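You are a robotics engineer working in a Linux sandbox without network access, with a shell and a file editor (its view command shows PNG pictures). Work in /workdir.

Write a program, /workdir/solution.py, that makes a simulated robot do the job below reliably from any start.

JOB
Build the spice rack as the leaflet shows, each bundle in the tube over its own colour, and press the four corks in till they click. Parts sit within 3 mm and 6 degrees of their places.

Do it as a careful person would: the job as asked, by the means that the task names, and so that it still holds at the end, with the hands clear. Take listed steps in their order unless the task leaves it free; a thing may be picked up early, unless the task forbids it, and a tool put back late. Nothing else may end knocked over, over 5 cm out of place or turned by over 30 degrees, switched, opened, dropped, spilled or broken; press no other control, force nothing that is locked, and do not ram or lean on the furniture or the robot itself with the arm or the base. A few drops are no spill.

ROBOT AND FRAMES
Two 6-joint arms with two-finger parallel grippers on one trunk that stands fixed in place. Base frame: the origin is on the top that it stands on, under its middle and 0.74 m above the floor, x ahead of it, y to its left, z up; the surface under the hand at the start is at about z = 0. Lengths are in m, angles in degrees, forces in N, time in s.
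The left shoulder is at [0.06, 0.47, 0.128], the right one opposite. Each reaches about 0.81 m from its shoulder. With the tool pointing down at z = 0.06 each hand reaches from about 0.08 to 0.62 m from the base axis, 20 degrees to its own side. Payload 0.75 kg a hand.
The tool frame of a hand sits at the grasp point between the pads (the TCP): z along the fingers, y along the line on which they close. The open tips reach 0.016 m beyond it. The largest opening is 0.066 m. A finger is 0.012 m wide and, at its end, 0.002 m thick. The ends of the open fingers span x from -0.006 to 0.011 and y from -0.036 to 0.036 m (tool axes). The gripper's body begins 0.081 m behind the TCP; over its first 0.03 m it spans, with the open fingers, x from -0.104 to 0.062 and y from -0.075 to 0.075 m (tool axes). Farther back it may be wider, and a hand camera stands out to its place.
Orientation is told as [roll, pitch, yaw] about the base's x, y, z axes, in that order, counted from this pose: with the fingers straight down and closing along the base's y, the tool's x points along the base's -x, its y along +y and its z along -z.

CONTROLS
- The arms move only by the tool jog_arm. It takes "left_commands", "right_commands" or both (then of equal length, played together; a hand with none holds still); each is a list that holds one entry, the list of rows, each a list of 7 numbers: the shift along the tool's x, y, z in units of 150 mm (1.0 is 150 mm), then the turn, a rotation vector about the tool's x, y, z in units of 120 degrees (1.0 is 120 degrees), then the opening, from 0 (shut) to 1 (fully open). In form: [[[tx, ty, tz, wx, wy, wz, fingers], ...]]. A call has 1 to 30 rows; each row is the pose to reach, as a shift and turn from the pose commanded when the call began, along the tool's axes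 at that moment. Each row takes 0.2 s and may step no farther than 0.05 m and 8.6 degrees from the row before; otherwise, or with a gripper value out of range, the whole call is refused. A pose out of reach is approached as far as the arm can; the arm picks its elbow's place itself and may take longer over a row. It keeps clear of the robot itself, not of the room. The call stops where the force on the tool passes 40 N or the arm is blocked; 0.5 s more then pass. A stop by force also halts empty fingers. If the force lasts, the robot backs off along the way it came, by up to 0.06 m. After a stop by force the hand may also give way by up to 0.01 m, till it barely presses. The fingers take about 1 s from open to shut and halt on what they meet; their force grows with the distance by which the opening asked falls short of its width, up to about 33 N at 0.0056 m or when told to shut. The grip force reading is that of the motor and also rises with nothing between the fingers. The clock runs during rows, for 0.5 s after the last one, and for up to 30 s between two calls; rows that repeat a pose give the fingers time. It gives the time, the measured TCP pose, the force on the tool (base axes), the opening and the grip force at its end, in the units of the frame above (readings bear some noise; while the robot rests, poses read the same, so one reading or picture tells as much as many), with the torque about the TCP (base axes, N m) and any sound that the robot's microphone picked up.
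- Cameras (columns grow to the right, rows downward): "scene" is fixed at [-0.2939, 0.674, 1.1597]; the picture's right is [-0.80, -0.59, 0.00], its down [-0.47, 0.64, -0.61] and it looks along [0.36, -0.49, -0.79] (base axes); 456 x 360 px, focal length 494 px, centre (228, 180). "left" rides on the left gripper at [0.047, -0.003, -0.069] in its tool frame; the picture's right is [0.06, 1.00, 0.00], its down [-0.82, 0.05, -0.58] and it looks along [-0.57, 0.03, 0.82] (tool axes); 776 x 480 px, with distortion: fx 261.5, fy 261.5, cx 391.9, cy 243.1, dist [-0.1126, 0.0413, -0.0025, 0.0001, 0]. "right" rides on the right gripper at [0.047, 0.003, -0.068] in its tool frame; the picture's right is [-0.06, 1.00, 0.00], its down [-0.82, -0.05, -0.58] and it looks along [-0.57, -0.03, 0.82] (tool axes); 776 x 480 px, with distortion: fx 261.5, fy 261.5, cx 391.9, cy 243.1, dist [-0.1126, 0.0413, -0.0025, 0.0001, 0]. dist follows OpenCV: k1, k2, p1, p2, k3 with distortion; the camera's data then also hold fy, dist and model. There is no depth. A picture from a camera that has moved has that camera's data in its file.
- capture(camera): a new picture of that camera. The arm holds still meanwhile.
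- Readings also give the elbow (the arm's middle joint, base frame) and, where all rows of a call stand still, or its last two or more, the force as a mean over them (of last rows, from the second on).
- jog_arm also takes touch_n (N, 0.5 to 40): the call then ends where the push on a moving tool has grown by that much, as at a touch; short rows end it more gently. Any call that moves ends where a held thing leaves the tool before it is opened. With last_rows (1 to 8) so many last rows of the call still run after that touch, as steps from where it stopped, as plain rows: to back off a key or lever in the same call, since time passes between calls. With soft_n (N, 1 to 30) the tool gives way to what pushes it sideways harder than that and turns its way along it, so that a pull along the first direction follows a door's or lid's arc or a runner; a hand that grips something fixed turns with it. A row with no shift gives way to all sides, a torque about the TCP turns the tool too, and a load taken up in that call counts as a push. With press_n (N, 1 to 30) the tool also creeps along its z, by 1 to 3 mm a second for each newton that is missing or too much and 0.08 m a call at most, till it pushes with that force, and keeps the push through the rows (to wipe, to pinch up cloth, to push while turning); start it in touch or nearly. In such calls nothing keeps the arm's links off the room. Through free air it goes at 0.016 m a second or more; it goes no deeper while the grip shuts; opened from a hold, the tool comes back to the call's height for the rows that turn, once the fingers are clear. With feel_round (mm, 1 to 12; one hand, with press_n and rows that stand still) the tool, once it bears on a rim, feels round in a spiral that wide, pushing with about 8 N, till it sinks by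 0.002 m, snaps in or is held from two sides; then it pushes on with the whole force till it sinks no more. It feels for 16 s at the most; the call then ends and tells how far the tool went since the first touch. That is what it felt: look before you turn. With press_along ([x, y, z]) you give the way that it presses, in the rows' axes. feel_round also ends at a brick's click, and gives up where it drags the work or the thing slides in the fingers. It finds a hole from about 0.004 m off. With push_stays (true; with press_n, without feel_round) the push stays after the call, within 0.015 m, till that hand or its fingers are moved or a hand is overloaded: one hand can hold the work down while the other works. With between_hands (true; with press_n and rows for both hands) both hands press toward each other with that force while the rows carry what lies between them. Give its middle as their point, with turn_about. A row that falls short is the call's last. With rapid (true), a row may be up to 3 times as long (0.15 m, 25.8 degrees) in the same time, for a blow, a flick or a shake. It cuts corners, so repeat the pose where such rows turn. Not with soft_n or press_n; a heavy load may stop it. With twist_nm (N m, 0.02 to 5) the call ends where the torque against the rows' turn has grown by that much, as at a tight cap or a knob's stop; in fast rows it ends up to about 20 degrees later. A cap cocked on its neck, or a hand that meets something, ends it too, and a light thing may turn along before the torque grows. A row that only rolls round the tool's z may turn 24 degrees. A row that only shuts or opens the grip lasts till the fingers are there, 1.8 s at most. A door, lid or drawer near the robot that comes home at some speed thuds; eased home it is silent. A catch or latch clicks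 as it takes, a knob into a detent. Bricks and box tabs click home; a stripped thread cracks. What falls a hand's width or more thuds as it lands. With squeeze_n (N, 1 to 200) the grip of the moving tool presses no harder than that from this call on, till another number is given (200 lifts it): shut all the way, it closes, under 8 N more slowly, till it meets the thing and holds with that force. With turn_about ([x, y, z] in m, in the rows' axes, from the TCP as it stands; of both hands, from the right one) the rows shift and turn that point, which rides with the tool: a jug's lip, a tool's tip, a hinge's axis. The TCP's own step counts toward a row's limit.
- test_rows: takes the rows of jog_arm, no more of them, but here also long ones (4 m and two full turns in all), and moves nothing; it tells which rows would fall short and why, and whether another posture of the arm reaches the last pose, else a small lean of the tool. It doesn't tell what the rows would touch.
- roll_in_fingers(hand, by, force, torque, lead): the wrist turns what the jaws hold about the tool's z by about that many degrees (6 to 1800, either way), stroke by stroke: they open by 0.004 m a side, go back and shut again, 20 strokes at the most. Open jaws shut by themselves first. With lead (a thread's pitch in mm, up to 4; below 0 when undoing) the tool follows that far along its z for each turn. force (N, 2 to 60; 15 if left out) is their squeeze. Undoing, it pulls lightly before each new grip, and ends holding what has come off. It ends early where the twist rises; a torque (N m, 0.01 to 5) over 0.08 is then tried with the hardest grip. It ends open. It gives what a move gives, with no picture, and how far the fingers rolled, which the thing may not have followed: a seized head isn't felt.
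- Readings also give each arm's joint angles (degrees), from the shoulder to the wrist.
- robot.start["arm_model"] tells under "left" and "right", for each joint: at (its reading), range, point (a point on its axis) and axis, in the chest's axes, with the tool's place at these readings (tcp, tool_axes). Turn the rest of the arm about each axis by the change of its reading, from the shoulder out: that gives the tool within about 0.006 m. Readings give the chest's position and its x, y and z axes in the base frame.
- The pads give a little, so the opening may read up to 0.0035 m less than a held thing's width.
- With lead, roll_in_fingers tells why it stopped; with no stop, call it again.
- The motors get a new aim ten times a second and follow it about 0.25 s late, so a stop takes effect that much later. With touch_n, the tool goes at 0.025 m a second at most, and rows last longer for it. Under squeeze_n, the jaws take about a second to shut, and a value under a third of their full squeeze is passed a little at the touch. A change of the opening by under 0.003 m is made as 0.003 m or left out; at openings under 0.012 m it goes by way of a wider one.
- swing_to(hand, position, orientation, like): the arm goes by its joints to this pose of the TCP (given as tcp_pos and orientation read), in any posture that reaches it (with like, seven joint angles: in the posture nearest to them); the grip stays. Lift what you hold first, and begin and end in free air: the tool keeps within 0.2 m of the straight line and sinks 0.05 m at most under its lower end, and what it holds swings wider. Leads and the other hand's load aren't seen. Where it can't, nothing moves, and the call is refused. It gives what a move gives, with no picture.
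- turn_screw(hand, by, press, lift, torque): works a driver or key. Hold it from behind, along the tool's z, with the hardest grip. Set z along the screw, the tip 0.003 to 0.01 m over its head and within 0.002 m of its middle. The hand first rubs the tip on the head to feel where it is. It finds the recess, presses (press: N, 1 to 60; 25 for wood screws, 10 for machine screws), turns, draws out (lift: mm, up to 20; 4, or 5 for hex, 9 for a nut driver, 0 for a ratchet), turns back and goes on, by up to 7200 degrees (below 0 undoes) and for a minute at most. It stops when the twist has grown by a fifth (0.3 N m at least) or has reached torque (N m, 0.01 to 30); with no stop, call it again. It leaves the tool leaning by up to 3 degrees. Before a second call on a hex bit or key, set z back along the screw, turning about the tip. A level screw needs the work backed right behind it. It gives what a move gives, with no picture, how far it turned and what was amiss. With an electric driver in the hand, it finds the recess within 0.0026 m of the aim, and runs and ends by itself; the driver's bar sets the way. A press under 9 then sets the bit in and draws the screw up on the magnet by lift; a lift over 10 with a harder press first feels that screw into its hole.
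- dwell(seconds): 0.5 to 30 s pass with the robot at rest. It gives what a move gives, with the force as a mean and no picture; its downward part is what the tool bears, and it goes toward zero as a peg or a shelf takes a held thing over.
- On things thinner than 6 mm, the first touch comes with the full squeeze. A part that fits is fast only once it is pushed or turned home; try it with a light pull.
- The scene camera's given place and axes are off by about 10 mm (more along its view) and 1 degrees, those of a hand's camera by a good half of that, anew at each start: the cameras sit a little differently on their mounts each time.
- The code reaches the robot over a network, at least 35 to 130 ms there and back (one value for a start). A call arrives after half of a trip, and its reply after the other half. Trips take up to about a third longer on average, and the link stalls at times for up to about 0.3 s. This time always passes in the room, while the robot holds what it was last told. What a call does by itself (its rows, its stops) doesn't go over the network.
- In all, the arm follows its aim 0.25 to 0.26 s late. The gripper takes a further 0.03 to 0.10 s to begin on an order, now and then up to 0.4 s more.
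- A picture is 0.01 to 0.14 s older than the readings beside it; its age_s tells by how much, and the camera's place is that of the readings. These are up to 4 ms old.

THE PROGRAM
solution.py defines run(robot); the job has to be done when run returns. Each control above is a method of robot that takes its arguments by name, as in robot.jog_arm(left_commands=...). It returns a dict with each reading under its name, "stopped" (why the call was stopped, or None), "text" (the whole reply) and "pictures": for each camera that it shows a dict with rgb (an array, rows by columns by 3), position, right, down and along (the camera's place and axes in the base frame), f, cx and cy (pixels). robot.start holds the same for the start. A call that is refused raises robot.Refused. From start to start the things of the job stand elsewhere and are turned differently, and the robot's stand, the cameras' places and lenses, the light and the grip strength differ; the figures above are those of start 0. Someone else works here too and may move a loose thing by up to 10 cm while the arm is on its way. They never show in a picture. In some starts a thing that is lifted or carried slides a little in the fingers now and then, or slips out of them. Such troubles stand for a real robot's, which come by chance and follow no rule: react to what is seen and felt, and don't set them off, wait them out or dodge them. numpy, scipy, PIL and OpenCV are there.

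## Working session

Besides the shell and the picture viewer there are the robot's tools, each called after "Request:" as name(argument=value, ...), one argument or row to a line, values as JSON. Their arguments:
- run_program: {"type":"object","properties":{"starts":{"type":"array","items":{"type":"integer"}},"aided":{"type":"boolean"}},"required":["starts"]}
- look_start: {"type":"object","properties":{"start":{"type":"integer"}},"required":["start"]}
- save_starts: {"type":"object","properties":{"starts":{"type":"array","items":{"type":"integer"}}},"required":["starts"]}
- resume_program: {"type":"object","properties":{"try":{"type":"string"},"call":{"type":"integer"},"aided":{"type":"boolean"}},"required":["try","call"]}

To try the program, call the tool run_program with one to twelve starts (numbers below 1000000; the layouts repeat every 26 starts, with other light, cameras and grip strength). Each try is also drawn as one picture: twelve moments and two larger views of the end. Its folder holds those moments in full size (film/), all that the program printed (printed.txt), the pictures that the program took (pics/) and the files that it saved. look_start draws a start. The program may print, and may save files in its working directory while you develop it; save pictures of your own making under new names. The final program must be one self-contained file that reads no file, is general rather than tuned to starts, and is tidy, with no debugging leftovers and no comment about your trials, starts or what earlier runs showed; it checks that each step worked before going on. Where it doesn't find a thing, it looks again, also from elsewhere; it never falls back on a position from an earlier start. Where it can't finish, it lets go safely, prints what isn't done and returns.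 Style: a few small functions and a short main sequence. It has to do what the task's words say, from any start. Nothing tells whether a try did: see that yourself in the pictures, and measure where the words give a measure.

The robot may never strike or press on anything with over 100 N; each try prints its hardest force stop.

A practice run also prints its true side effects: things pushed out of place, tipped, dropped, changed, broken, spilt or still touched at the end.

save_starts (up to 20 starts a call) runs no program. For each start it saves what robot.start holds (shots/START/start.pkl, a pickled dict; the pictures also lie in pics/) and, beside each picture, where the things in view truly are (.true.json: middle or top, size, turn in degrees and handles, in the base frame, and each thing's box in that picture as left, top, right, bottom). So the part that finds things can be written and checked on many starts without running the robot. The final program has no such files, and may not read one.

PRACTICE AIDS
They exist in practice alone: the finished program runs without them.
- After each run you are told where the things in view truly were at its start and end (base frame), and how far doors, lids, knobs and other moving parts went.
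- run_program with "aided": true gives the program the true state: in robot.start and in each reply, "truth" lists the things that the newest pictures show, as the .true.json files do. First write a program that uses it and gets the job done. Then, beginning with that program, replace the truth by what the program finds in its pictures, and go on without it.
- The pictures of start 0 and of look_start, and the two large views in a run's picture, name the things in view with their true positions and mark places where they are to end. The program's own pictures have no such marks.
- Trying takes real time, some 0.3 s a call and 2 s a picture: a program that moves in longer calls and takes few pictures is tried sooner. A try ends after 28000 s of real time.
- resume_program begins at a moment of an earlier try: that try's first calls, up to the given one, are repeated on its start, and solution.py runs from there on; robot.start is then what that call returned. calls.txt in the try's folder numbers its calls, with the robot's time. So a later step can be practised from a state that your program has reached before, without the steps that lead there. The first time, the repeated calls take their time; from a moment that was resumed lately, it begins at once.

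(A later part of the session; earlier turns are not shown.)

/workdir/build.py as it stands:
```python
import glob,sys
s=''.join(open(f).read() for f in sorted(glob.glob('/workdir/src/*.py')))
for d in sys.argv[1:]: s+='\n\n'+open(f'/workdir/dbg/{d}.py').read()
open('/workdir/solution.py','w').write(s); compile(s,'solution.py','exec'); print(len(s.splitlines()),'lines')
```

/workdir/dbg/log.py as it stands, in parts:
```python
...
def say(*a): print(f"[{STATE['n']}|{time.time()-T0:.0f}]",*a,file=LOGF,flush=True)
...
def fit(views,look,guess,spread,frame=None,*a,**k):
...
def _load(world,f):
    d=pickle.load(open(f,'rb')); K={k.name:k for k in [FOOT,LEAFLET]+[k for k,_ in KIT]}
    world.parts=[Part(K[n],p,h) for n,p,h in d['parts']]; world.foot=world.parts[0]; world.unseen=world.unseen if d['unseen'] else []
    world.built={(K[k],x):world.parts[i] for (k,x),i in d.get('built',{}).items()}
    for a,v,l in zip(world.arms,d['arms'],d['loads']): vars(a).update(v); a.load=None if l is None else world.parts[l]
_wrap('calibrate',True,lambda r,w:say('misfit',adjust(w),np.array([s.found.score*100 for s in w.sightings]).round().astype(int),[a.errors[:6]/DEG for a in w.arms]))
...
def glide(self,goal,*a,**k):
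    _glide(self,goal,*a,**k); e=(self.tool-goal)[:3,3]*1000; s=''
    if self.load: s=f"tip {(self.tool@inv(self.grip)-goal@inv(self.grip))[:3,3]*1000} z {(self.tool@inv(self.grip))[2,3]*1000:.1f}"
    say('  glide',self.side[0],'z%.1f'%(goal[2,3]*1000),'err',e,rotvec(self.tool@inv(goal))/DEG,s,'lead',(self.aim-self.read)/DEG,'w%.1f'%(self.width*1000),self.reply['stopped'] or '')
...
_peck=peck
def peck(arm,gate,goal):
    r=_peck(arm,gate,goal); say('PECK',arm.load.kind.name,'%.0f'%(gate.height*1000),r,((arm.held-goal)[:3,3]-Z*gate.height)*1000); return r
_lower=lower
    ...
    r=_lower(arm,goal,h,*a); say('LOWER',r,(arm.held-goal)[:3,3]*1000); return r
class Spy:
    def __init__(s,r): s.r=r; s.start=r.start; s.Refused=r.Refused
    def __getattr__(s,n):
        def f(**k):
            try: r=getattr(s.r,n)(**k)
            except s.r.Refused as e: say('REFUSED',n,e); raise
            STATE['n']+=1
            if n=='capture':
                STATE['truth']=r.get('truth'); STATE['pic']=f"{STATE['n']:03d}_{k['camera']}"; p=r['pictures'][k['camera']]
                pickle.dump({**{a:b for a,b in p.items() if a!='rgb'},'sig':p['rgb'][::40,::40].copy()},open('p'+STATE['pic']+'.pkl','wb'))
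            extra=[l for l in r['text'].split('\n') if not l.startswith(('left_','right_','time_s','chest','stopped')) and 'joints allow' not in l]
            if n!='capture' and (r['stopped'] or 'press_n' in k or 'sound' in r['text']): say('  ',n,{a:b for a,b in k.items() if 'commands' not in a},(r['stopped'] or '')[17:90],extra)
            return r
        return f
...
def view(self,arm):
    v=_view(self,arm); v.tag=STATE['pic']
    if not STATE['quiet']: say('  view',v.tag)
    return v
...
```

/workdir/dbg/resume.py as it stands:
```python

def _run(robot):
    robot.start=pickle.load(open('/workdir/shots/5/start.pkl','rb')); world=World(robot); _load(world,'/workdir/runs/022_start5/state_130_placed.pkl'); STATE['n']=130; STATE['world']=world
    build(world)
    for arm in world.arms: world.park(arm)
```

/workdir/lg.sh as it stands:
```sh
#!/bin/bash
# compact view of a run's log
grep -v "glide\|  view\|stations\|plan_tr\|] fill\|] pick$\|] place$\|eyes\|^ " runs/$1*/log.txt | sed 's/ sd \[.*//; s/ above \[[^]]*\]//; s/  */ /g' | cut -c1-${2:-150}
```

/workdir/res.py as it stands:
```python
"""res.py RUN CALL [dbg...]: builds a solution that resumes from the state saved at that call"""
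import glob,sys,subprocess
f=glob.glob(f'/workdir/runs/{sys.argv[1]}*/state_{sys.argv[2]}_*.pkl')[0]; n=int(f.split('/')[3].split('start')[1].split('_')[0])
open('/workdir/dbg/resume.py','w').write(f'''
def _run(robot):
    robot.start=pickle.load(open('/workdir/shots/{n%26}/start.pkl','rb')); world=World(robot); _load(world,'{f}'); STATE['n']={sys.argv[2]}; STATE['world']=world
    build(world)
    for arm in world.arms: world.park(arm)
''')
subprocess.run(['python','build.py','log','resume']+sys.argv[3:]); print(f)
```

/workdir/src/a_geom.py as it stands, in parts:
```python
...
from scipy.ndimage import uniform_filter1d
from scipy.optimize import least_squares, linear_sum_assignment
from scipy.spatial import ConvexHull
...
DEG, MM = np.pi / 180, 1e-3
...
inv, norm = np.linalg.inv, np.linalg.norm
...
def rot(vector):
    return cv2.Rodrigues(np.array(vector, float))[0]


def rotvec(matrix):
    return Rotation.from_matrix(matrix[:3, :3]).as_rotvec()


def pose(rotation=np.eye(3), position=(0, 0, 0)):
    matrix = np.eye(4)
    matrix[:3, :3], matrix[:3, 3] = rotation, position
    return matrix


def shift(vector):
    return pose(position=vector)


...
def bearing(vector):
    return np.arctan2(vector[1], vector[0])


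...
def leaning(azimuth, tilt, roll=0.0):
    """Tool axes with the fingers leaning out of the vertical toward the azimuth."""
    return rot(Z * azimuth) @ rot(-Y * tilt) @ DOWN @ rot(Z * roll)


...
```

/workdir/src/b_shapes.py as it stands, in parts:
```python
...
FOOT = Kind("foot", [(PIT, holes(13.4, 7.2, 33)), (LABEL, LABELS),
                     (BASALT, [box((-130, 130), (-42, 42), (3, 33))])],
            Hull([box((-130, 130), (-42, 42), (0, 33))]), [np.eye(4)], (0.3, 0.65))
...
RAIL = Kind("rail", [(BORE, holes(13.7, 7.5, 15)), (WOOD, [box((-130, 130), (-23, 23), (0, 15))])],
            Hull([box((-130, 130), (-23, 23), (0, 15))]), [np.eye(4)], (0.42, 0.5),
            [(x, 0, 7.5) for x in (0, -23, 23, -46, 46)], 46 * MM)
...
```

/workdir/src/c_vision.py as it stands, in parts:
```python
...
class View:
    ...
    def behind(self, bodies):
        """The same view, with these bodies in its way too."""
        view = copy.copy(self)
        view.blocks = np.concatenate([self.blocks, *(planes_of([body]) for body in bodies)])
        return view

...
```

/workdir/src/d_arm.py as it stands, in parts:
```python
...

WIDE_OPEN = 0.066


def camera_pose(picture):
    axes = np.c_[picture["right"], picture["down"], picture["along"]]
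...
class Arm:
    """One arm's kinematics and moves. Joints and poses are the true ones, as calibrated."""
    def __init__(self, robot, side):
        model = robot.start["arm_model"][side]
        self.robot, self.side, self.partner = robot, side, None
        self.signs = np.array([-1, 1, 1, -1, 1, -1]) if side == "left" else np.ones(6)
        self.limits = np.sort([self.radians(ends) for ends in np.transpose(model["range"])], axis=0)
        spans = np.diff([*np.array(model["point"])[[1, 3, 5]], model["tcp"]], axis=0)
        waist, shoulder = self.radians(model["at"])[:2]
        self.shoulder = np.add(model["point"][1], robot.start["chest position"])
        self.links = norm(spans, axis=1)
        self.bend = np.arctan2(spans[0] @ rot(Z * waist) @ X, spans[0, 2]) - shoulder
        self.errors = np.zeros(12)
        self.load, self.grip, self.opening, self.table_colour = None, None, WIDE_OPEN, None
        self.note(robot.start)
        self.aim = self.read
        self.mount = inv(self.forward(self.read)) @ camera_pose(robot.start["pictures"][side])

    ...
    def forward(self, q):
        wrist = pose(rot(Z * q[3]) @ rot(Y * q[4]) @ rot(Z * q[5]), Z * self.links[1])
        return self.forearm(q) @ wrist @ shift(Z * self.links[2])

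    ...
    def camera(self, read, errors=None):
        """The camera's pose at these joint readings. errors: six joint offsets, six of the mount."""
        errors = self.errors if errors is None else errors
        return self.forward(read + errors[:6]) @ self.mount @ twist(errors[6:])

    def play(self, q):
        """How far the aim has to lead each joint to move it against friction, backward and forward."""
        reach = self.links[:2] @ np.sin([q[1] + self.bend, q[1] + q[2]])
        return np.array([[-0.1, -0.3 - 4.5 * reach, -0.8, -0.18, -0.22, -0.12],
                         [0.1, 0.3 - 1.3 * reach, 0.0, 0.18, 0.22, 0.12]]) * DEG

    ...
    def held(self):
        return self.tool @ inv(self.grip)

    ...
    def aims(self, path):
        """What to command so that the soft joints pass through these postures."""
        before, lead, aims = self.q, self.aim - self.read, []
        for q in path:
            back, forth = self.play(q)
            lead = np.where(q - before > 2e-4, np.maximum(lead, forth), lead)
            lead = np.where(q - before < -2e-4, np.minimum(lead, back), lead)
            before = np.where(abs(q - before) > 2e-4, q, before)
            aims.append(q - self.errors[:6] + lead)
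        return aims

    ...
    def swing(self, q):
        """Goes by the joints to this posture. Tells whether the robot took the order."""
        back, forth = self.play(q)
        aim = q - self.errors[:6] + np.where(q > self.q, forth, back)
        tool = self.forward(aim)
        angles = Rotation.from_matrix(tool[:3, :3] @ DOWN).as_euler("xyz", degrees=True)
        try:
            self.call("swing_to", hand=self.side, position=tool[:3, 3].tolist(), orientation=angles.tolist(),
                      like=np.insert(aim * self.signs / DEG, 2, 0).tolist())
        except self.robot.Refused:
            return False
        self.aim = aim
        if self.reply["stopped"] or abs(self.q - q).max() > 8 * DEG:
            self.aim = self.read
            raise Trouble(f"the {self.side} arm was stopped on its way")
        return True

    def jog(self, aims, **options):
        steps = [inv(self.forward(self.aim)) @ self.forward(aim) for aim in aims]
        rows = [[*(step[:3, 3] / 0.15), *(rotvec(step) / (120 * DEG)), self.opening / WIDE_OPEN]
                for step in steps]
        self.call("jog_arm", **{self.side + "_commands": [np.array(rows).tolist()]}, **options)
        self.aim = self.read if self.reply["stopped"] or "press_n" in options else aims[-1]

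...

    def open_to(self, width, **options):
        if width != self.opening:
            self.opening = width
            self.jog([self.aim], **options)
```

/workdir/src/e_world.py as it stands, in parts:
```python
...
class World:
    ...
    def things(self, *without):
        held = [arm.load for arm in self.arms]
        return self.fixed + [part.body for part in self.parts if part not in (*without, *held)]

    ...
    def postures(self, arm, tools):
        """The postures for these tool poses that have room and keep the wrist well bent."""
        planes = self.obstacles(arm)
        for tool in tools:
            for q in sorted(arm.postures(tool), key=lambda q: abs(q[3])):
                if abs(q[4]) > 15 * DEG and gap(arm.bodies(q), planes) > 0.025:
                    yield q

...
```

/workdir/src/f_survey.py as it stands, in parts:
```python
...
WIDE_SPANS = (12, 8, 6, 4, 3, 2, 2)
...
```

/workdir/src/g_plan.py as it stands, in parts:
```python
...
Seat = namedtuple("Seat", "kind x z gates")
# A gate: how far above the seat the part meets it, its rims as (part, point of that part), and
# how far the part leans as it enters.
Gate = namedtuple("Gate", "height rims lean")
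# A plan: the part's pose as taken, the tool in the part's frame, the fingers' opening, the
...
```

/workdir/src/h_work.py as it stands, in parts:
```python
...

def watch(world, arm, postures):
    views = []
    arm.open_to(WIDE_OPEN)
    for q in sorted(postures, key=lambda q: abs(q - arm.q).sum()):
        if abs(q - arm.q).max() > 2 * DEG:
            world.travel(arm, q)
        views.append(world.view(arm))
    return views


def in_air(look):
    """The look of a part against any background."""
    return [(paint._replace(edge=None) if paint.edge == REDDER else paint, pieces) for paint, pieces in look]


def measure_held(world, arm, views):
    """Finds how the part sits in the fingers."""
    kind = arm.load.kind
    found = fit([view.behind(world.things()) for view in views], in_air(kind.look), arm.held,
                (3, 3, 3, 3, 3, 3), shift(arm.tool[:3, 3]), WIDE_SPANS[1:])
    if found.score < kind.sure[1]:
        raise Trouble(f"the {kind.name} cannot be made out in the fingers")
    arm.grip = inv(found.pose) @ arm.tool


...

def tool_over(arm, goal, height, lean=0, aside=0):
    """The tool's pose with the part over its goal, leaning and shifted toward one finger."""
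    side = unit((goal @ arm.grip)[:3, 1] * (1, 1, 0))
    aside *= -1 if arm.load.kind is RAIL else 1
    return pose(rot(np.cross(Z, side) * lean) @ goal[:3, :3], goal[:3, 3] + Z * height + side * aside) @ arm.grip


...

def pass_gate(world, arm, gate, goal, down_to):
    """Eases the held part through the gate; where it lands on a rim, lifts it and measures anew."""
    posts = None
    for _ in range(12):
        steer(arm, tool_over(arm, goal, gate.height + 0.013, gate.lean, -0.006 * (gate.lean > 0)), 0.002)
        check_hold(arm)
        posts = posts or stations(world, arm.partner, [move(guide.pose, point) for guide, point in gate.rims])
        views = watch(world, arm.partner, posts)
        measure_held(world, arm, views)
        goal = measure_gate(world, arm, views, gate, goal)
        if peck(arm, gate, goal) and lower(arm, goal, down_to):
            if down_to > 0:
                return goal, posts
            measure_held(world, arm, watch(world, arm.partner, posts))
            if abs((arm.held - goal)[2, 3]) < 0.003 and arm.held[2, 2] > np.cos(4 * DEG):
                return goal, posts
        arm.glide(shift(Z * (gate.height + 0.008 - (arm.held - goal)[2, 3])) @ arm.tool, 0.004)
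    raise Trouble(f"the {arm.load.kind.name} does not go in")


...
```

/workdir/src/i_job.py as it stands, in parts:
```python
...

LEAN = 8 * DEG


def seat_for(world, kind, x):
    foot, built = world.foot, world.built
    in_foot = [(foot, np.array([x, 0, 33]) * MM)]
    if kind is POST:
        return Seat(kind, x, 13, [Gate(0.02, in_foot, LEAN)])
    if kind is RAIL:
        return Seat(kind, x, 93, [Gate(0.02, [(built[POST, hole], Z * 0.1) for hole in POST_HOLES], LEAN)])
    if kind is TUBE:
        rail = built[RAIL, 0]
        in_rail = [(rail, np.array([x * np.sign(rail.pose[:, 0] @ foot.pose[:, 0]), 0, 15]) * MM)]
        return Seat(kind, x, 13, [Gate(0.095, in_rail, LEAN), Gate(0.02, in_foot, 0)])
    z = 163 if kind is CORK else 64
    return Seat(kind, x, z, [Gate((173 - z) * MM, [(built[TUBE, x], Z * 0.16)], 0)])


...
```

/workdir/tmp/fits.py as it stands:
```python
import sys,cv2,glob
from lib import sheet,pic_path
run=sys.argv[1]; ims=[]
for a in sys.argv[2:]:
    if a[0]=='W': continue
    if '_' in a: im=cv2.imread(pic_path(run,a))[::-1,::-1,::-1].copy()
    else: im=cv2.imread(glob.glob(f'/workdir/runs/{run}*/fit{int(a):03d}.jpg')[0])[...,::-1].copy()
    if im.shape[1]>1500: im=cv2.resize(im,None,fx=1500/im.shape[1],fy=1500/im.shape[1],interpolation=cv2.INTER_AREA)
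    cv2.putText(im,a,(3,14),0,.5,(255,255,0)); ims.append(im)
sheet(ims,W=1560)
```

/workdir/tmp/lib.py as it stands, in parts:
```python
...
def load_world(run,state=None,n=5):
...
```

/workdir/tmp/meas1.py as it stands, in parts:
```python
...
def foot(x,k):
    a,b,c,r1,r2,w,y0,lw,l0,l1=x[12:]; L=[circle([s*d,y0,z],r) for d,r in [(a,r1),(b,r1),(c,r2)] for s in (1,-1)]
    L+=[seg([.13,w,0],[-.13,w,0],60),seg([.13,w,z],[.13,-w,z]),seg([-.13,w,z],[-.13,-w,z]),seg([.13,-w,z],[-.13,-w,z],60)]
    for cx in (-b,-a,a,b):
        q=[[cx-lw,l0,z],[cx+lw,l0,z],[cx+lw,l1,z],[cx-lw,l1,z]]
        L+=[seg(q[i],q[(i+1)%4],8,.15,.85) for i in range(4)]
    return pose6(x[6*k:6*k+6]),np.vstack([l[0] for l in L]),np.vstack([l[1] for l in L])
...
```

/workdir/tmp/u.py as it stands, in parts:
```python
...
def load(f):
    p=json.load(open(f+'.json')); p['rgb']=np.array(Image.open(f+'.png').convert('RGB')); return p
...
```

```bash
cd /workdir; grep  "glide\|PECK\|REF\|eyes" runs/023_start5/log.txt | sed 's/lead.*//; s/  */ /g' | cut -c1-170 | sed -n '7,17p;36,70p'; cd tmp; python fits.py 023 12 13 14 15
```

```text
[147|74] glide r z116.5 err [-0.6 0.3 -0.4] [-0.3 0.2 0. ] tip [-0.9 -0.1 -0.4] z 45.6 
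[147|74] eyes [array([ 82.1, 142.6, 124.4]), array([ 0.5, 174.1, 184.1])]
[153|84] glide r z114.0 err [-0.2 1.6 0.8] [0. 0.2 0.3] tip [-0.4 1.7 0.8] z 41.9 
[154|85] glide r z112.0 err [-1.1 1.4 -1. ] [ 0.4 -0.1 0.1] tip [-1. 1.9 -1. ] z 38.1 
[155|86] glide r z111.0 err [-0.7 0.2 -1.4] [-0.1 0.1 0. ] tip [-0.7 0.1 -1.4] z 36.8 
[156|87] glide r z110.0 err [-0.4 0.3 -0.9] [0.2 0.4 0.2] tip [-0.8 0.5 -1. ] z 36.2 
[157|88] glide r z109.5 err [ 0.6 1.6 -0.1] [ 0.4 0. -0.1] tip [ 0.5 2.1 -0.2] z 36.5 
[158|89] glide r z109.0 err [0.6 0.9 0. ] [ 0.2 0. -0.2] tip [ 0.6 1.1 -0. ] z 36.1 
[159|90] glide r z108.5 err [ 0.1 -0.4 -0.1] [ 0.1 -0.1 0. ] tip [ 0.2 -0.3 -0.1] z 35.5 
[160|92] glide r z101.0 err [0.7 1.3 4.6] [-0.3 -0.5 0.3] tip [1.4 0.9 4.8] z 32.9 
[161|94] glide r z97.9 err [1.6 0.5 7.9] [ 1. -0.5 0.1] tip [2.3 1.8 8. ] z 32.1 
[206|159] glide l z141.3 err [-0.4 0.9 -1.2] [ 0.3 0. -0. ] tip [-0.4 1.1 -1.2] z 119.2 
[207|160] glide l z139.3 err [0.1 0.4 0. ] [-0.1 -0.1 0.1] tip [0.1 0.3 0. ] z 118.4 
[208|161] glide l z138.3 err [ 0. -0.5 -2.1] [ 0.1 0.1 -0.1] tip [-0. -0.4 -2.1] z 115.3 
[209|163] glide l z128.3 err [ 1.8 -0.4 4.8] [-0.5 -0.3 0.1] tip [ 1.9 -0.6 4.8] z 112.2 
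[210|166] glide l z124.5 err [-0.5 0.2 9.5] [-1. -0.5 -0.1] tip [-0.4 -0.2 9.6] z 113.0 
[210|166] PECK rail 20 False [-0.4 -0.2 1.6]
[211|167] glide l z140.4 err [-0.9 0.5 -2.9] [0.4 0.1 0. ] tip [-0.9 0.6 -3. ] z 116.4 
[212|168] glide l z145.3 err [-0.2 -1.1 -0.5] [ 0.1 -0.3 -0.1] tip [-0.1 -1.1 -0.5] z 123.9 
[217|176] glide l z142.0 err [ 0.5 0.8 -2.8] [ 0.4 0.2 -0.2] tip [ 0.4 1. -2.8] z 117.7 
[218|177] glide l z140.0 err [ 0.5 0. -0.3] [0. 0.1 0.3] tip [ 0.5 0. -0.3] z 118.2 
[219|178] glide l z139.0 err [-0.4 -0.1 -0.2] [-0.2 -0.2 -0.1] tip [-0.3 -0.2 -0.2] z 117.3 
[220|181] glide l z129.0 err [ 1.3 -1.4 0.3] [-0.5 -0.1 0.2] tip [ 1.3 -1.6 0.3] z 107.8 
[221|183] glide l z125.0 err [-0.7 0.4 2.3] [-0.4 -0.1 -0.1] tip [-0.6 0.3 2.3] z 105.8 
[221|183] PECK rail 20 True [-0.6 0.3 -5.7]
[222|185] glide l z115.3 err [ 0.1 -2.5 9.7] [-1.2 -0.9 -0.3] tip [ 0.4 -3. 9.8] z 103.7 
[223|187] glide l z140.9 err [-1. -1.1 -3. ] [ 0.3 0.1 -0.2] tip [-1. -1. -3.] z 116.6 
[224|189] glide l z146.0 err [-1.4 -0.1 -0.5] [ 0.3 -0.3 0.1] tip [-1.3 0. -0.5] z 124.0 
```

View /workdir/tmp/m.png

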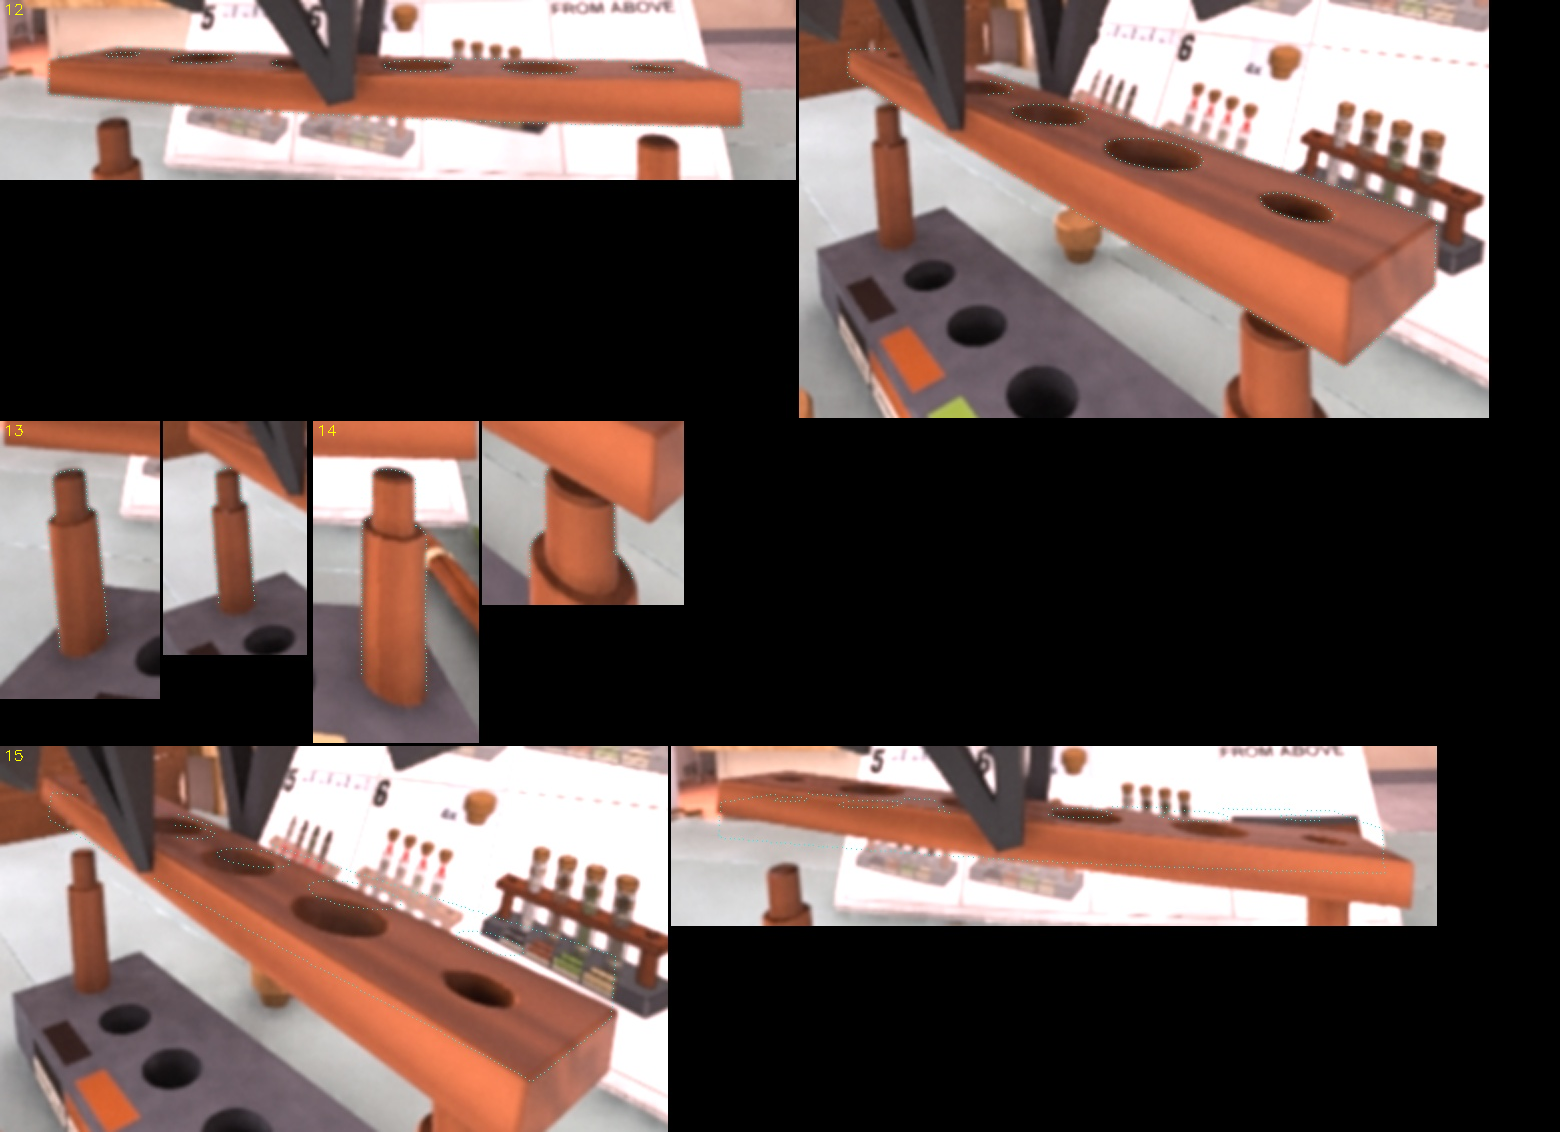

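```bash
cd /workdir/tmp; cat > w1.py <<'EOF'
from lib import *
w=load_world('018',92); arm=w.arms[0]
o=pickle.load(open('../runs/021_start5/w.pkl','rb'))
tool=pose(leaning(bearing([4.9,-8.3]),75*DEG),(.298-.004,.086+.007,.17))
q=min(arm.postures(tool),key=lambda q:abs(q[3])); print(q/DEG)
for k,R in o.items():
    T=[arm.forward(q+r/10*DEG) for r in R]
    P=np.array([(t-tool)[:3,3]*1000 for t in T]); A=np.array([rotvec(t@inv(tool))/DEG for t in T]); 
    print(k,'pos sd',P.std(0),'diff sd',np.diff(P,axis=0).std(0),'rot sd',A.std(0),np.diff(A,axis=0).std(0))
EOF
python w1.py; grep -n "wander" -r ../dev/*.py ../dbg/*.py | head
```

```text
[-57.2   -4.36 138.79   4.4  -29.49  -3.25]
(1, 0.0003) pos sd [0.4  0.47 0.28] diff sd [0.27 0.23 0.2 ] rot sd [0.04 0.04 0.04] [0.05 0.03 0.06]
(1, 0.001) pos sd [0.46 0.27 0.38] diff sd [0.17 0.18 0.57] rot sd [0.09 0.07 0.08] [0.08 0.06 0.09]
(1, 0.003) pos sd [0.54 0.58 0.57] diff sd [0.51 0.45 0.6 ] rot sd [0.07 0.07 0.11] [0.07 0.07 0.13]
(3, 0.001) pos sd [0.39 0.58 0.64] diff sd [0.27 0.37 0.57] rot sd [0.09 0.07 0.07] [0.07 0.06 0.09]
(8, 0.001) pos sd [0.19 0.36 0.79] diff sd [0.19 0.19 0.53] rot sd [0.08 0.08 0.08] [0.09 0.07 0.09]
```

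```bash
cd /workdir; python - <<'EOF'
s=open('src/a_geom.py').read()
s=s.replace("from scipy.optimize import least_squares, linear_sum_assignment","from scipy.optimize import least_squares, linear_sum_assignment, nnls")
open('src/a_geom.py','w').write(s)
s=open('src/d_arm.py').read()
s=s.replace("WIDE_OPEN = 0.066\n","WIDE_OPEN = 0.066\n# The scatter in mm that it causes to turn each joint back against its friction.\nREVERSAL = np.array([0.3, 1.5, 0.7, 0.2, 0.3, 0.15])\n")
s=s.replace("        self.aim = self.read\n        self.mount","        self.aim, self.heading = self.read, np.ones(6)\n        self.mount")
s=s.replace('''            before = np.where(abs(q - before) > 2e-4, q, before)
''','''            self.heading = np.where(abs(q - before) > 2e-4, np.sign(q - before), self.heading)
            before = np.where(abs(q - before) > 2e-4, q, before)
''')
s=s.replace('''        aim = q - self.errors[:6] + np.where(q > self.q, forth, back)
''','''        self.heading = np.where(q > self.q, 1, -1)
        aim = q - self.errors[:6] + np.where(q > self.q, forth, back)
''')
s=s.replace('''    def open_to(''','''    def nudge(self, goal, care):
        """Moves the held part a little toward its goal, turning few joints back.

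        care: how much each mm and degree counts, along and about the goal's axes."""
        def miss(q):
            off = inv(goal) @ self.forward(q) @ inv(self.grip)
            return np.r_[care * np.r_[off[:3, 3] / MM, rotvec(off) / DEG], (q - self.q) / DEG / 5]

        now, options = miss(self.q), []
        slopes = np.transpose([(now - miss(self.q + tiny)) * 1e5 for tiny in np.eye(6) / 1e5])
        for way in itertools.product((1, -1), repeat=6):
            step, rest = nnls(slopes * way, now)
            options.append((rest ** 2 + REVERSAL ** 2 @ (way != self.heading), step, np.array(way)))
        _, step, way = min(options, key=lambda option: option[0])
        back, forth = self.play(self.q)
        self.jog([self.aim + way * step + (way - self.heading) / 2 * (forth - back)])
        self.heading = way

    def open_to(''')
open('src/d_arm.py','w').write(s)

s=open('src/h_work.py').read()
a=s.index('def tool_over('); b=s.index('def pass_gate')
s=s[:a]+'''def tool_over(arm, goal, height):
    return shift(Z * height) @ goal @ arm.grip


def lower(arm, goal, height, pace=0.003):
    """Lowers the part to this height over its goal. Tells whether it got there."""
    while (now := (arm.held - goal)[2, 3]) > max(height, 0) + 0.002:
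        target = max(now - 0.012, height)
        arm.glide(tool_over(arm, goal, target), pace)
        if (arm.held - goal)[2, 3] > max(target, 0) + 0.6 * (now - target):
            return False
    return True


def peck(arm, gate, goal):
    """One try at the gate, in small steps and with a light touch. Tells whether the part went in."""
    care = (1, 1, 0.6, 0.4, 1, 2) if arm.load.kind is RAIL else (1, 1, 0.6, 0.3, 0.3, 0.1)
    arm.glide(tool_over(arm, goal, gate.height + 0.009), 0.002)
    held_up = 0
    for _ in range(25):
        now = (arm.held - goal)[2, 3] - gate.height
        if now < -0.003 or held_up > 0.003:
            break
        step = 0.002 if now > 0.005 else 0.0012
        arm.nudge(shift(Z * (gate.height + now - step)) @ goal, care)
        short = (arm.held - goal)[2, 3] - gate.height - now + step
        held_up = max(held_up + short, 0) if now < 0.003 else 0
    return now < -0.003


'''+s[b:]
s=s.replace("gate.height + 0.013, gate.lean, -0.006 * (gate.lean > 0)), 0.002)","gate.height + 0.014), 0.002)")
s=s.replace('''    found = fit([view.behind(world.things()) for view in views], in_air(kind.look), arm.held,
                (3, 3, 3, 3, 3, 3), shift(arm.tool[:3, 3]), WIDE_SPANS[1:])
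    if found.score''','''    views, fits = [view.behind(world.things()) for view in views], []
    for swivel in (0, 3, -3, 6, -6, 10, -10, 15, -15):
        guess = arm.tool @ pose(rot(Y * swivel * DEG)) @ inv(arm.grip)
        fits.append(fit(views, in_air(kind.look), guess, (3, 2, 3, 2, 4, 2), arm.tool, WIDE_SPANS[1:]))
        found = max(fits, key=lambda one: one.score)
        if found.score > 0.75:
            break
    if found.score''')
open('src/h_work.py','w').write(s)
s=open('src/g_plan.py').read()
s=s.replace('''its rims as (part, point of that part), and
# how far the part leans as it enters.''','''and its rims as (part, point of that part).''').replace("height rims lean","height rims")
open('src/g_plan.py','w').write(s)
s=open('src/i_job.py').read()
s=s.replace("LEAN = 8 * DEG\n\n\n","").replace(", LEAN)",")").replace("in_foot, 0)","in_foot)").replace("0.16)], 0)","0.16)])")
open('src/i_job.py','w').write(s)
s=open('dbg/log.py').read()
s=s.replace('''    r=_peck(arm,gate,goal); say(''','''    STATE['tr']=[]; r=_peck(arm,gate,goal); say('  steps',' '.join(STATE['tr'])); say(''')
s=s.replace("class Spy:",'''_nudge=Arm.nudge
def nudge(self,goal,care):
    h=self.heading; _nudge(self,goal,care); e=(self.held-goal)[:3,3]*1000
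    STATE['tr'].append('%.1f,%.1f,%.0f'%(e[0],e[1],self.held[2,3]*1000)+(',y%.1f'%(rotvec(self.held@inv(goal))[2]*110) if self.load.kind is RAIL else '')+''.join('abcdef'[i] for i in range(6) if h[i]!=self.heading[i]))
Arm.nudge=nudge
class Spy:''')
s=s.replace("    for a,v,l in zip(world.arms,d['arms'],d['loads']): vars(a)","    for a,v,l in zip(world.arms,d['arms'],d['loads']): vars(a)")
open('dbg/log.py','w').write(s)
EOF
sed -i 's/\\|eyes/\\|  steps\\|eyes/' lg.sh
cat > dbg/peck.py <<'EOF'
_pk=peck
def peck(arm,gate,goal):
    STATE['k']=STATE.get('k',0)+1
    while _pk(arm,gate,goal) and STATE['k']<10:
        STATE['k']+=1; arm.glide(tool_over(arm,goal,gate.height+.016),.004)
    if STATE['k']>=10: raise SystemExit
    return False
EOF
python res.py 022 130 peck
```

```text
1339 lines
/workdir/runs/022_start5/state_130_placed.pkl
```

Request:
resume_program(
  try="022_start5",
  call=130,
)

```text
start 5: the program ran to its end; ended at 343 s after 141 calls; force stops 0; side effects: rack post2 is still touched; picture: runs/024_start5/film.png
truly, at the start (base frame, m): basalt foot middle [0.298, -0.024, 0.017], turned -90.0 degrees; rack post middle [0.222, 0.263, 0.011], turned 19.0 degrees; rack post middle [0.231, -0.408, 0.011], turned -127.0 degrees; rack rail middle [0.328, 0.302, 0.008], turned 78.0 degrees; spice tube middle [0.215, -0.28, 0.013], turned 90.0 degrees; spice tube middle [0.215, -0.24, 0.013], turned 90.0 degrees; spice tube middle [0.2, -0.191, 0.013], turned 92.0 degrees; spice tube middle [0.395, -0.28, 0.013], turned 90.0 degrees; vanilla bundle middle [0.194, -0.326, 0.008], turned 82.0 degrees; cinnamon bundle middle [0.378, -0.2, 0.008], turned 91.0 degrees; lemongrass bundle middle [0.385, -0.236, 0.008], turned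 88.0 degrees; vetiver bundle middle [0.384, -0.334, 0.008], turned 85.0 degrees; tube cork middle [0.32, -0.427, 0.013], turned 164.0 degrees; tube cork middle [0.49, -0.339, 0.013], turned 28.0 degrees; tube cork middle [0.404, 0.051, 0.013], turned 105.0 degrees; tube cork middle [0.213, 0.012, 0.013], turned -54.0 degrees
truly, at the end (base frame, m): basalt foot middle [0.298, -0.024, 0.017], turned -90.0 degrees; rack post middle [0.297, 0.086, 0.063], turned 23.0 degrees; rack post middle [0.298, -0.133, 0.077], turned 1.0 degrees; rack rail middle [0.328, 0.302, 0.008], turned 78.0 degrees; spice tube middle [0.215, -0.28, 0.013], turned 90.0 degrees; spice tube middle [0.215, -0.24, 0.013], turned 90.0 degrees; spice tube middle [0.2, -0.191, 0.013], turned 92.0 degrees; spice tube middle [0.395, -0.28, 0.013], turned 90.0 degrees; vanilla bundle middle [0.194, -0.326, 0.008], turned 82.0 degrees; cinnamon bundle middle [0.378, -0.2, 0.008], turned 91.0 degrees; lemongrass bundle middle [0.385, -0.236, 0.008], turned 88.0 degrees; vetiver bundle middle [0.384, -0.334, 0.008], turned 85.0 degrees; tube cork middle [0.32, -0.427, 0.013], turned 164.0 degrees; tube cork middle [0.49, -0.339, 0.013], turned 28.0 degrees; tube cork middle [0.404, 0.051, 0.013], turned 105.0 degrees; tube cork middle [0.213, 0.012, 0.013], turned -54.0 degrees
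```

```bash
cd /workdir; grep "steps\|PECK\|fit#\|Error" runs/024_start5/log.txt | sed 's/ sd \[.*//;s/  */ /g' | cut -c1-260 | head -60
```

```text
[136|10] fit#1 post 0.93 d [-0.7 0.9 -0.1] [-0. -0. -0.]
[150|31] fit#2 post 0.93 d [-0.1 -0.9 0. ] [ 0.1 -0.1 -0. ]
[150|32] fit#3 foot 1.00 d [ 0.3 -0.1 -0.3] [0.1 0.1 0.1]
[159|39] steps 0.1,1.1,40d 0.4,1.1,39 -0.2,-0.9,36 -0.3,-0.7,35 -0.1,0.8,34 0.2,0.9,33 0.3,0.8,33 0.7,0.7,33
[159|39] PECK post 20 False [0.7 0.7 0.6]
[164|44] fit#4 post 0.91 d [ 0.3 0.3 -0. ] [-0.3 0.2 0. ]
[164|44] fit#5 foot 0.99 d [ 0.4 -0.2 -0.4] [0.2 0.1 0.1]
[174|53] steps -0.5,0.3,39 -0.3,-0.8,37 0.5,0.4,36 0.7,-0.3,36 0.5,-0.7,35 -0.1,-0.5,33 -0.1,0.2,33 0.0,0.2,32 0.2,0.1,32
[174|53] PECK post 20 False [ 0.2 0.1 -0.2]
[179|58] fit#6 post 0.92 d [-0.2 -0.3 0.2] [ 0.5 -0.2 -0.1]
[179|58] fit#7 foot 1.00 d [ 0.4 -0. -0.5] [0.1 0.1 0.1]
[189|66] steps -0.1,0.7,37 0.2,0.1,36 0.3,-0.9,35 0.3,-1.0,35 -0.2,-0.0,34 -0.4,-0.0,32 -0.1,0.1,32 -0.1,-0.0,32 0.0,-0.0,32
[189|66] PECK post 20 False [ 0. -0. -0.6]
[194|72] fit#8 post 0.86 d [-0.1 0.4 0.1] [ 0.1 0.3 -0. ]
[194|72] fit#9 foot 1.00 d [ 0.3 -0.2 -0.4] [0.1 0.1 0.1]
[204|81] steps -0.0,-0.7,39 -0.2,-1.6,37 0.1,0.5,37 0.1,1.0,36 0.0,-0.4,33 -0.1,-0.6,32 0.1,-0.2,31 -0.1,-0.3,30 -0.2,0.2,29
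[204|81] PECK post 20 True [-0.2 0.2 -3.4]
[214|90] steps -0.2,0.2,40 -0.1,-0.8,38 -0.2,-1.1,35 0.4,0.1,34 0.4,-0.1,34 -0.5,0.2,31 -0.5,-0.1,30 -0.4,-0.5,29
[214|90] PECK post 20 True [-0.4 -0.5 -3.8]
[225|100] steps -0.3,0.8,38 1.2,0.1,36 0.4,0.6,35a -0.7,-0.3,34 -0.2,0.0,33 -0.3,-0.6,32 -0.0,-0.1,32 -0.0,0.2,30 0.0,-0.0,29
[225|100] PECK post 20 True [ 0. -0. -3.8]
[235|110] steps 0.6,-0.9,40 -0.4,-0.5,38 -0.6,-0.8,36 -0.1,1.3,36 0.1,0.0,34 0.1,-0.0,33 0.1,-0.3,31 0.0,-0.3,29
[235|110] PECK post 20 True [ 0. -0.3 -3.2]
[245|120] steps -0.1,0.3,38 -0.2,-0.1,37 -0.1,-0.3,36 -0.2,-0.9,35 0.1,1.0,34 -0.1,0.2,32 -0.0,-0.4,32 -0.7,-0.0,29
[245|120] PECK post 20 True [-0.7 -0. -3.6]
[255|130] steps 0.6,-1.1,38e -0.5,0.3,36 -0.7,0.1,35 0.2,2.1,34 -0.0,0.7,33 0.2,0.7,33 0.4,0.7,33 0.6,0.7,33
[255|130] PECK post 20 False [ 0.6 0.7 -0. ]
[260|136] fit#10 post 0.87 d [ 0.1 -0.3 -0.2] [ 0.2 -0.1 -0.2]
[260|136] fit#11 foot 1.00 d [ 0.3 0.1 -0.5] [0.3 0. 0. ]
[271|147] steps -0.9,-0.8,40 -0.3,0.4,38 -0.3,0.8,37 0.4,-1.2,35 0.6,-1.1,33 -0.0,0.9,33 0.1,0.9,33 0.0,0.1,32 -0.6,-0.4,30 -0.6,-0.4,27
[271|147] PECK post 20 True [-0.6 -0.4 -5.1]
```

```bash
cd /workdir; python - <<'EOF'
s=open('src/h_work.py').read()
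s=s.replace('''        views.append(world.view(arm))
    return views
''','''        views.append(world.view(arm))
    return [anchored(world, view) for view in views]
''')
s=s.replace('''def watch(''','''def anchored(world, view):
    """The view, with its camera's pose put right by how it shows the foot."""
    held = [(arm.load.kind.hull, arm.held) for arm in world.arms if arm.load]
    found = fit([view.behind(world.things(world.foot) + held)], FOOT.look, world.foot.pose,
                (1.5, 1.5, 1.5, 0.4, 0.4, 0.4), shift(view.eye))
    if found.score > FOOT.sure[1]:
        view.camera = world.foot.pose @ inv(found.pose) @ view.camera
        view.eye = view.camera[:3, 3]
    return view


def watch(''')
open('src/h_work.py','w').write(s)
s=open('dbg/log.py').read()
s=s.replace("h=self.heading; _nudge(self,goal,care);","h=self.heading; a0,r0=self.aim,self.read; _nudge(self,goal,care); say('  joints',(self.aim-a0)/DEG*10,(self.read-r0)/DEG*10);")
open('dbg/log.py','w').write(s)
EOF
sed -i 's/\\|eyes/\\|  joints\\|eyes/' lg.sh; python res.py 022 130 peck
```

```text
1350 lines
/workdir/runs/022_start5/state_130_placed.pkl
```

Request:
resume_program(
  try="022_start5",
  call=130,
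)

```text
start 5: the program ran to its end; ended at 368 s after 163 calls; force stops 0; side effects: rack post2 is still touched; picture: runs/025_start5/film.png
truly, at the start (base frame, m): basalt foot middle [0.298, -0.024, 0.017], turned -90.0 degrees; rack post middle [0.222, 0.263, 0.011], turned 19.0 degrees; rack post middle [0.231, -0.408, 0.011], turned -127.0 degrees; rack rail middle [0.328, 0.302, 0.008], turned 78.0 degrees; spice tube middle [0.215, -0.28, 0.013], turned 90.0 degrees; spice tube middle [0.215, -0.24, 0.013], turned 90.0 degrees; spice tube middle [0.2, -0.191, 0.013], turned 92.0 degrees; spice tube middle [0.395, -0.28, 0.013], turned 90.0 degrees; vanilla bundle middle [0.194, -0.326, 0.008], turned 82.0 degrees; cinnamon bundle middle [0.378, -0.2, 0.008], turned 91.0 degrees; lemongrass bundle middle [0.385, -0.236, 0.008], turned 88.0 degrees; vetiver bundle middle [0.384, -0.334, 0.008], turned 85.0 degrees; tube cork middle [0.32, -0.427, 0.013], turned 164.0 degrees; tube cork middle [0.49, -0.339, 0.013], turned 28.0 degrees; tube cork middle [0.404, 0.051, 0.013], turned 105.0 degrees; tube cork middle [0.213, 0.012, 0.013], turned -54.0 degrees
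truly, at the end (base frame, m): basalt foot middle [0.298, -0.024, 0.017], turned -90.0 degrees; rack post middle [0.297, 0.086, 0.063], turned 23.0 degrees; rack post middle [0.298, -0.134, 0.082], turned 10.0 degrees; rack rail middle [0.328, 0.302, 0.008], turned 78.0 degrees; spice tube middle [0.215, -0.28, 0.013], turned 90.0 degrees; spice tube middle [0.215, -0.24, 0.013], turned 90.0 degrees; spice tube middle [0.2, -0.191, 0.013], turned 92.0 degrees; spice tube middle [0.395, -0.28, 0.013], turned 90.0 degrees; vanilla bundle middle [0.194, -0.326, 0.008], turned 82.0 degrees; cinnamon bundle middle [0.378, -0.2, 0.008], turned 91.0 degrees; lemongrass bundle middle [0.385, -0.236, 0.008], turned 88.0 degrees; vetiver bundle middle [0.384, -0.334, 0.008], turned 85.0 degrees; tube cork middle [0.32, -0.427, 0.013], turned 164.0 degrees; tube cork middle [0.49, -0.339, 0.013], turned 28.0 degrees; tube cork middle [0.404, 0.051, 0.013], turned 105.0 degrees; tube cork middle [0.213, 0.012, 0.013], turned -54.0 degrees
```

```bash
cd /workdir; grep "steps\|PECK\|fit#\|Error" runs/025_start5/log.txt | sed 's/ sd \[.*//;s/  */ /g' | cut -c1-260 | head -40; grep joints runs/025_start5/log.txt | cut -d' ' -f4- | head -28
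```

```text
[136|10] fit#1 post 0.95 d [-0.5 0.6 -0. ] [-0. -0. -0.1]
[155|37] fit#2 foot 0.99 d [0.5 0. 0.3] [ 0.1 -0. 0.1]
[155|37] fit#3 foot 0.97 d [0.5 0. 0.2] [0.2 0. 0.1]
[155|37] fit#4 post 0.83 d [-0.5 0.2 0.2] [-0.3 -1.2 -0.1]
[155|37] fit#5 foot 0.98 d [ 0. -0. -0.] [ 0. 0. -0.]
[165|46] steps -0.3,-0.5,39 -0.7,-1.5,36d 0.9,-0.8,36 0.4,0.8,34 0.8,0.5,34 0.3,-0.1,32 0.2,0.0,31 -0.0,-0.1,30 -0.1,-0.2,29
[165|46] PECK post 20 True [-0.1 -0.2 -3.6]
[176|56] steps 0.4,-1.6,39 0.5,-0.2,38 0.2,0.4,37 -0.7,1.1,36 -0.4,-0.0,34 -0.2,-1.0,32 0.1,1.0,32 0.1,0.9,32 0.2,0.9,32
[176|56] PECK post 20 False [ 0.2 0.9 -1.3]
[184|65] fit#6 foot 0.98 d [0.1 0.2 0. ] [0.2 0. 0.2]
[184|66] fit#7 foot 0.99 d [ 0.3 -0.3 0.2] [0.1 0. 0.1]
[184|66] fit#8 post 0.85 d [ 0. -0.2 1.1] [ 0.4 0.1 -0.2]
[184|66] fit#9 foot 0.98 d [-0. -0. -0.] [ 0. 0. -0.]
[195|77] steps 0.2,1.0,40 -0.7,0.3,38 -0.3,-0.2,36 -0.3,-0.6,35 0.6,0.0,33 0.2,0.2,33 0.4,0.7,33 -0.3,-0.0,31d -0.3,-0.0,31 -0.5,0.1,27
[195|77] PECK post 20 True [-0.5 0.1 -5.6]
[205|88] steps -0.1,-0.8,36 -0.1,-1.0,35 0.3,1.0,35 0.3,0.6,34 -0.0,0.4,33 -0.3,0.1,31 -0.2,0.3,31 -0.1,0.3,30
[205|88] PECK post 20 True [-0.1 0.3 -3.3]
[217|101] steps 0.3,-0.8,41a -1.1,-0.3,38 -0.4,0.8,36 -0.8,1.3,36 -0.3,-0.1,35 -0.3,-0.5,34 0.3,-0.2,33 0.4,-0.2,33 0.4,0.2,33 0.3,0.2,33
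[217|101] PECK post 20 False [ 0.3 0.2 -0.1]
[224|109] fit#10 foot 0.99 d [ 0.2 -0.3 0.2] [0.1 0. 0. ]
[224|109] fit#11 foot 0.97 d [ 0.3 -0.2 0.8] [0.2 0. 0.1]
[224|109] fit#12 post 0.80 d [-0.4 -0.5 -0.9] [-0.3 -0.4 -0.1]
[224|109] fit#13 foot 0.98 d [-0. -0. -0.] [ 0. -0. -0.]
[235|119] steps -0.5,-0.8,37 -0.1,-0.8,36 0.8,1.4,37 -0.2,-0.7,35d -0.1,0.1,35d -0.2,-0.2,33 0.3,0.5,34 0.3,0.1,32 -0.0,-0.4,31 0.1,-0.1,30
[235|119] PECK post 20 True [ 0.1 -0.1 -3.3]
[247|130] steps -0.1,-0.1,40 -0.1,-0.4,39 0.2,-0.4,36 0.7,0.5,36 -0.5,-0.5,35a -0.7,-0.8,33 0.5,0.8,32 0.5,0.8,32 -0.2,0.3,32 -0.3,-0.5,29
[247|130] PECK post 20 True [-0.3 -0.5 -3.8]
[256|139] steps 0.1,-0.4,39 -0.2,-1.6,35 0.1,0.7,35 0.2,1.1,35 0.6,0.3,34 0.8,-0.0,33 0.8,-0.1,32
[256|139] PECK post 20 False [ 0.8 -0.1 -0.6]
[263|147] fit#14 foot 0.94 d [ 0.4 -0. 0. ] [0.2 0.1 0.1]
[263|147] fit#15 foot 0.99 d [ 0.2 -0.2 0.2] [0.1 0. 0. ]
[263|147] fit#16 post 0.89 d [ 0.5 -0.6 -1.6] [-0.3 0.2 -0.2]
[263|148] fit#17 foot 0.95 d [-0. -0. -0.] [ 0. 0. -0.]
[275|157] steps 0.5,-0.6,40 -0.3,0.4,38 -0.3,-0.0,37 -0.4,-0.3,36 -0.4,-0.2,35 0.9,-0.2,33 0.7,-0.3,32 0.1,-0.3,31 0.1,-0.3,31 0.1,-0.3,31 -0.2,-0.3,30
[275|157] PECK post 20 False [-0.2 -0.3 -2.5]
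[283|167] fit#18 foot 0.99 d [0.2 0. 0.4] [0. 0. 0.1]
[283|167] fit#19 foot 0.97 d [-0.1 0.3 0.8] [0.2 0. 0.2]
[283|167] fit#20 post 0.86 d [-0.2 1.3 1.5] [-0.5 0. 0.1]
[283|168] fit#21 foot 0.98 d [ 0. 0. -0.] [ 0. -0. 0.]
[293|177] steps -0.4,-2.1,39 -1.1,0.5,36 -0.0,-0.3,35 0.5,0.7,35 0.5,1.2,34 0.3,0.8,33 0.3,0.6,33 0.0,0.2,32 -0.2,-0.0,32
joints [-0.4  1.7  2.4  0.   0.   0. ] [-0.3  0.3  4.3 -0.3 -1.1  0.4]
joints [-0.1  4.   0.  -6.6 -0.3  3.2] [ 0.3  2.2  2.5 -2.2 -1.   0.1]
joints [-0.7  2.7  0.  -4.4 -1.7  5.8] [-2.2  1.6  0.2 -5.3 -2.4  1. ]
joints [ 0.   0.   0.8  0.  -3.8  2.9] [ 0.1  1.7  0.1 -1.8 -3.5  4.2]
joints [ 0.   0.2  2.2  0.  -0.8  3.8] [-1.3 -0.1  0.3  0.5 -1.6  2.3]
joints [ 0.   0.   1.8  0.  -2.6  0. ] [ 0.4  1.7  2.5 -0.9 -0.6  6.4]
joints [ 0.   1.   1.  -1.3 -1.7  0.8] [ 0.1 -0.3  1.  -1.7 -0.9 -0.4]
joints [ 0.   1.3  0.7 -0.9 -1.   1.7] [ 0.   1.1  0.1  0.3 -0.7  0.6]
joints [ 0.   2.   0.4 -1.4 -0.2  2.4] [-0.1  1.2  0.7 -0.6 -0.3  2.6]
joints [ 0.   5.2  0.  -5.6  0.5  5.1] [-0.2  8.4  0.9 -5.3  3.4  7.7]
joints [ 1.3  4.3  0.  -3.5  0.   7.3] [ 0.6  3.8  0.5 -5.1 -0.1  6.7]
joints [0.8 1.7 0.3 0.  0.  2.8] [ 0.6  1.1 -0.4 -0.5 -0.2  0.5]
joints [0.2 1.3 1.  0.  0.  3.1] [ 1.5  1.3 -0.   0.1 -0.1  2.7]
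joints [ 0.   3.7  0.  -0.5  4.2  3.6] [0.4 5.5 0.2 0.5 4.7 8.7]
joints [ 0.   2.9  0.  -2.   0.9  1.6] [-0.1  3.2  0.4 -0.5  1.3  0.3]
joints [ 0.2  2.7  0.  -2.6  0.   5.6] [ 0.8  1.5 -0.9 -3.6  1.1  5.8]
joints [0.  1.3 1.2 0.  0.2 0. ] [ 0.   0.7  0.5 -1.2 -0.4  0. ]
joints [0.  1.2 1.3 0.  0.1 0.8] [ 0.1  0.5  0.9 -1.8  0.2  1.3]
joints [ 0.   4.3  0.  -0.8  2.2  3.1] [-0.1  4.4 -0.5 -1.7  2.2  8.2]
joints [1.  4.3 0.  0.  3.  0. ] [ 2.2  3.4 -0.5  1.1  3.5 -2.8]
joints [ 0.   5.5 -1.  -1.   3.5  5.1] [-0.   4.6 -1.2  0.5  2.7  2.9]
joints [ 0.   3.1 -0.8 -0.4  1.6  4. ] [ 0.3  1.7  1.  -1.3  1.   2.2]
joints [ 0.   3.3 -1.4 -0.2  1.2  4.2] [ 0.1  6.7 -0.3 -4.3  3.2 10.3]
joints [1.  2.  0.  0.  0.2 0. ] [ 1.1  1.5 -0.4 -0.2  1.5  1. ]
joints [0.3 1.9 0.  0.  0.  0. ] [ 0.4  2.1 -3.   1.   2.  -4.1]
joints [0.  0.8 0.  7.2 0.3 3.5] [-0.1  0.4 -0.5  5.8 -0.1  4.7]
joints [ 0.   3.1 -1.2  0.   1.4  1.3] [ 0.1  1.4 -0.7  0.6  0.6  0.8]
joints [ 0.   3.1 -1.2  0.   1.4  1.3] [ 0.2  6.3 -2.   0.9 -0.   0.3]
```

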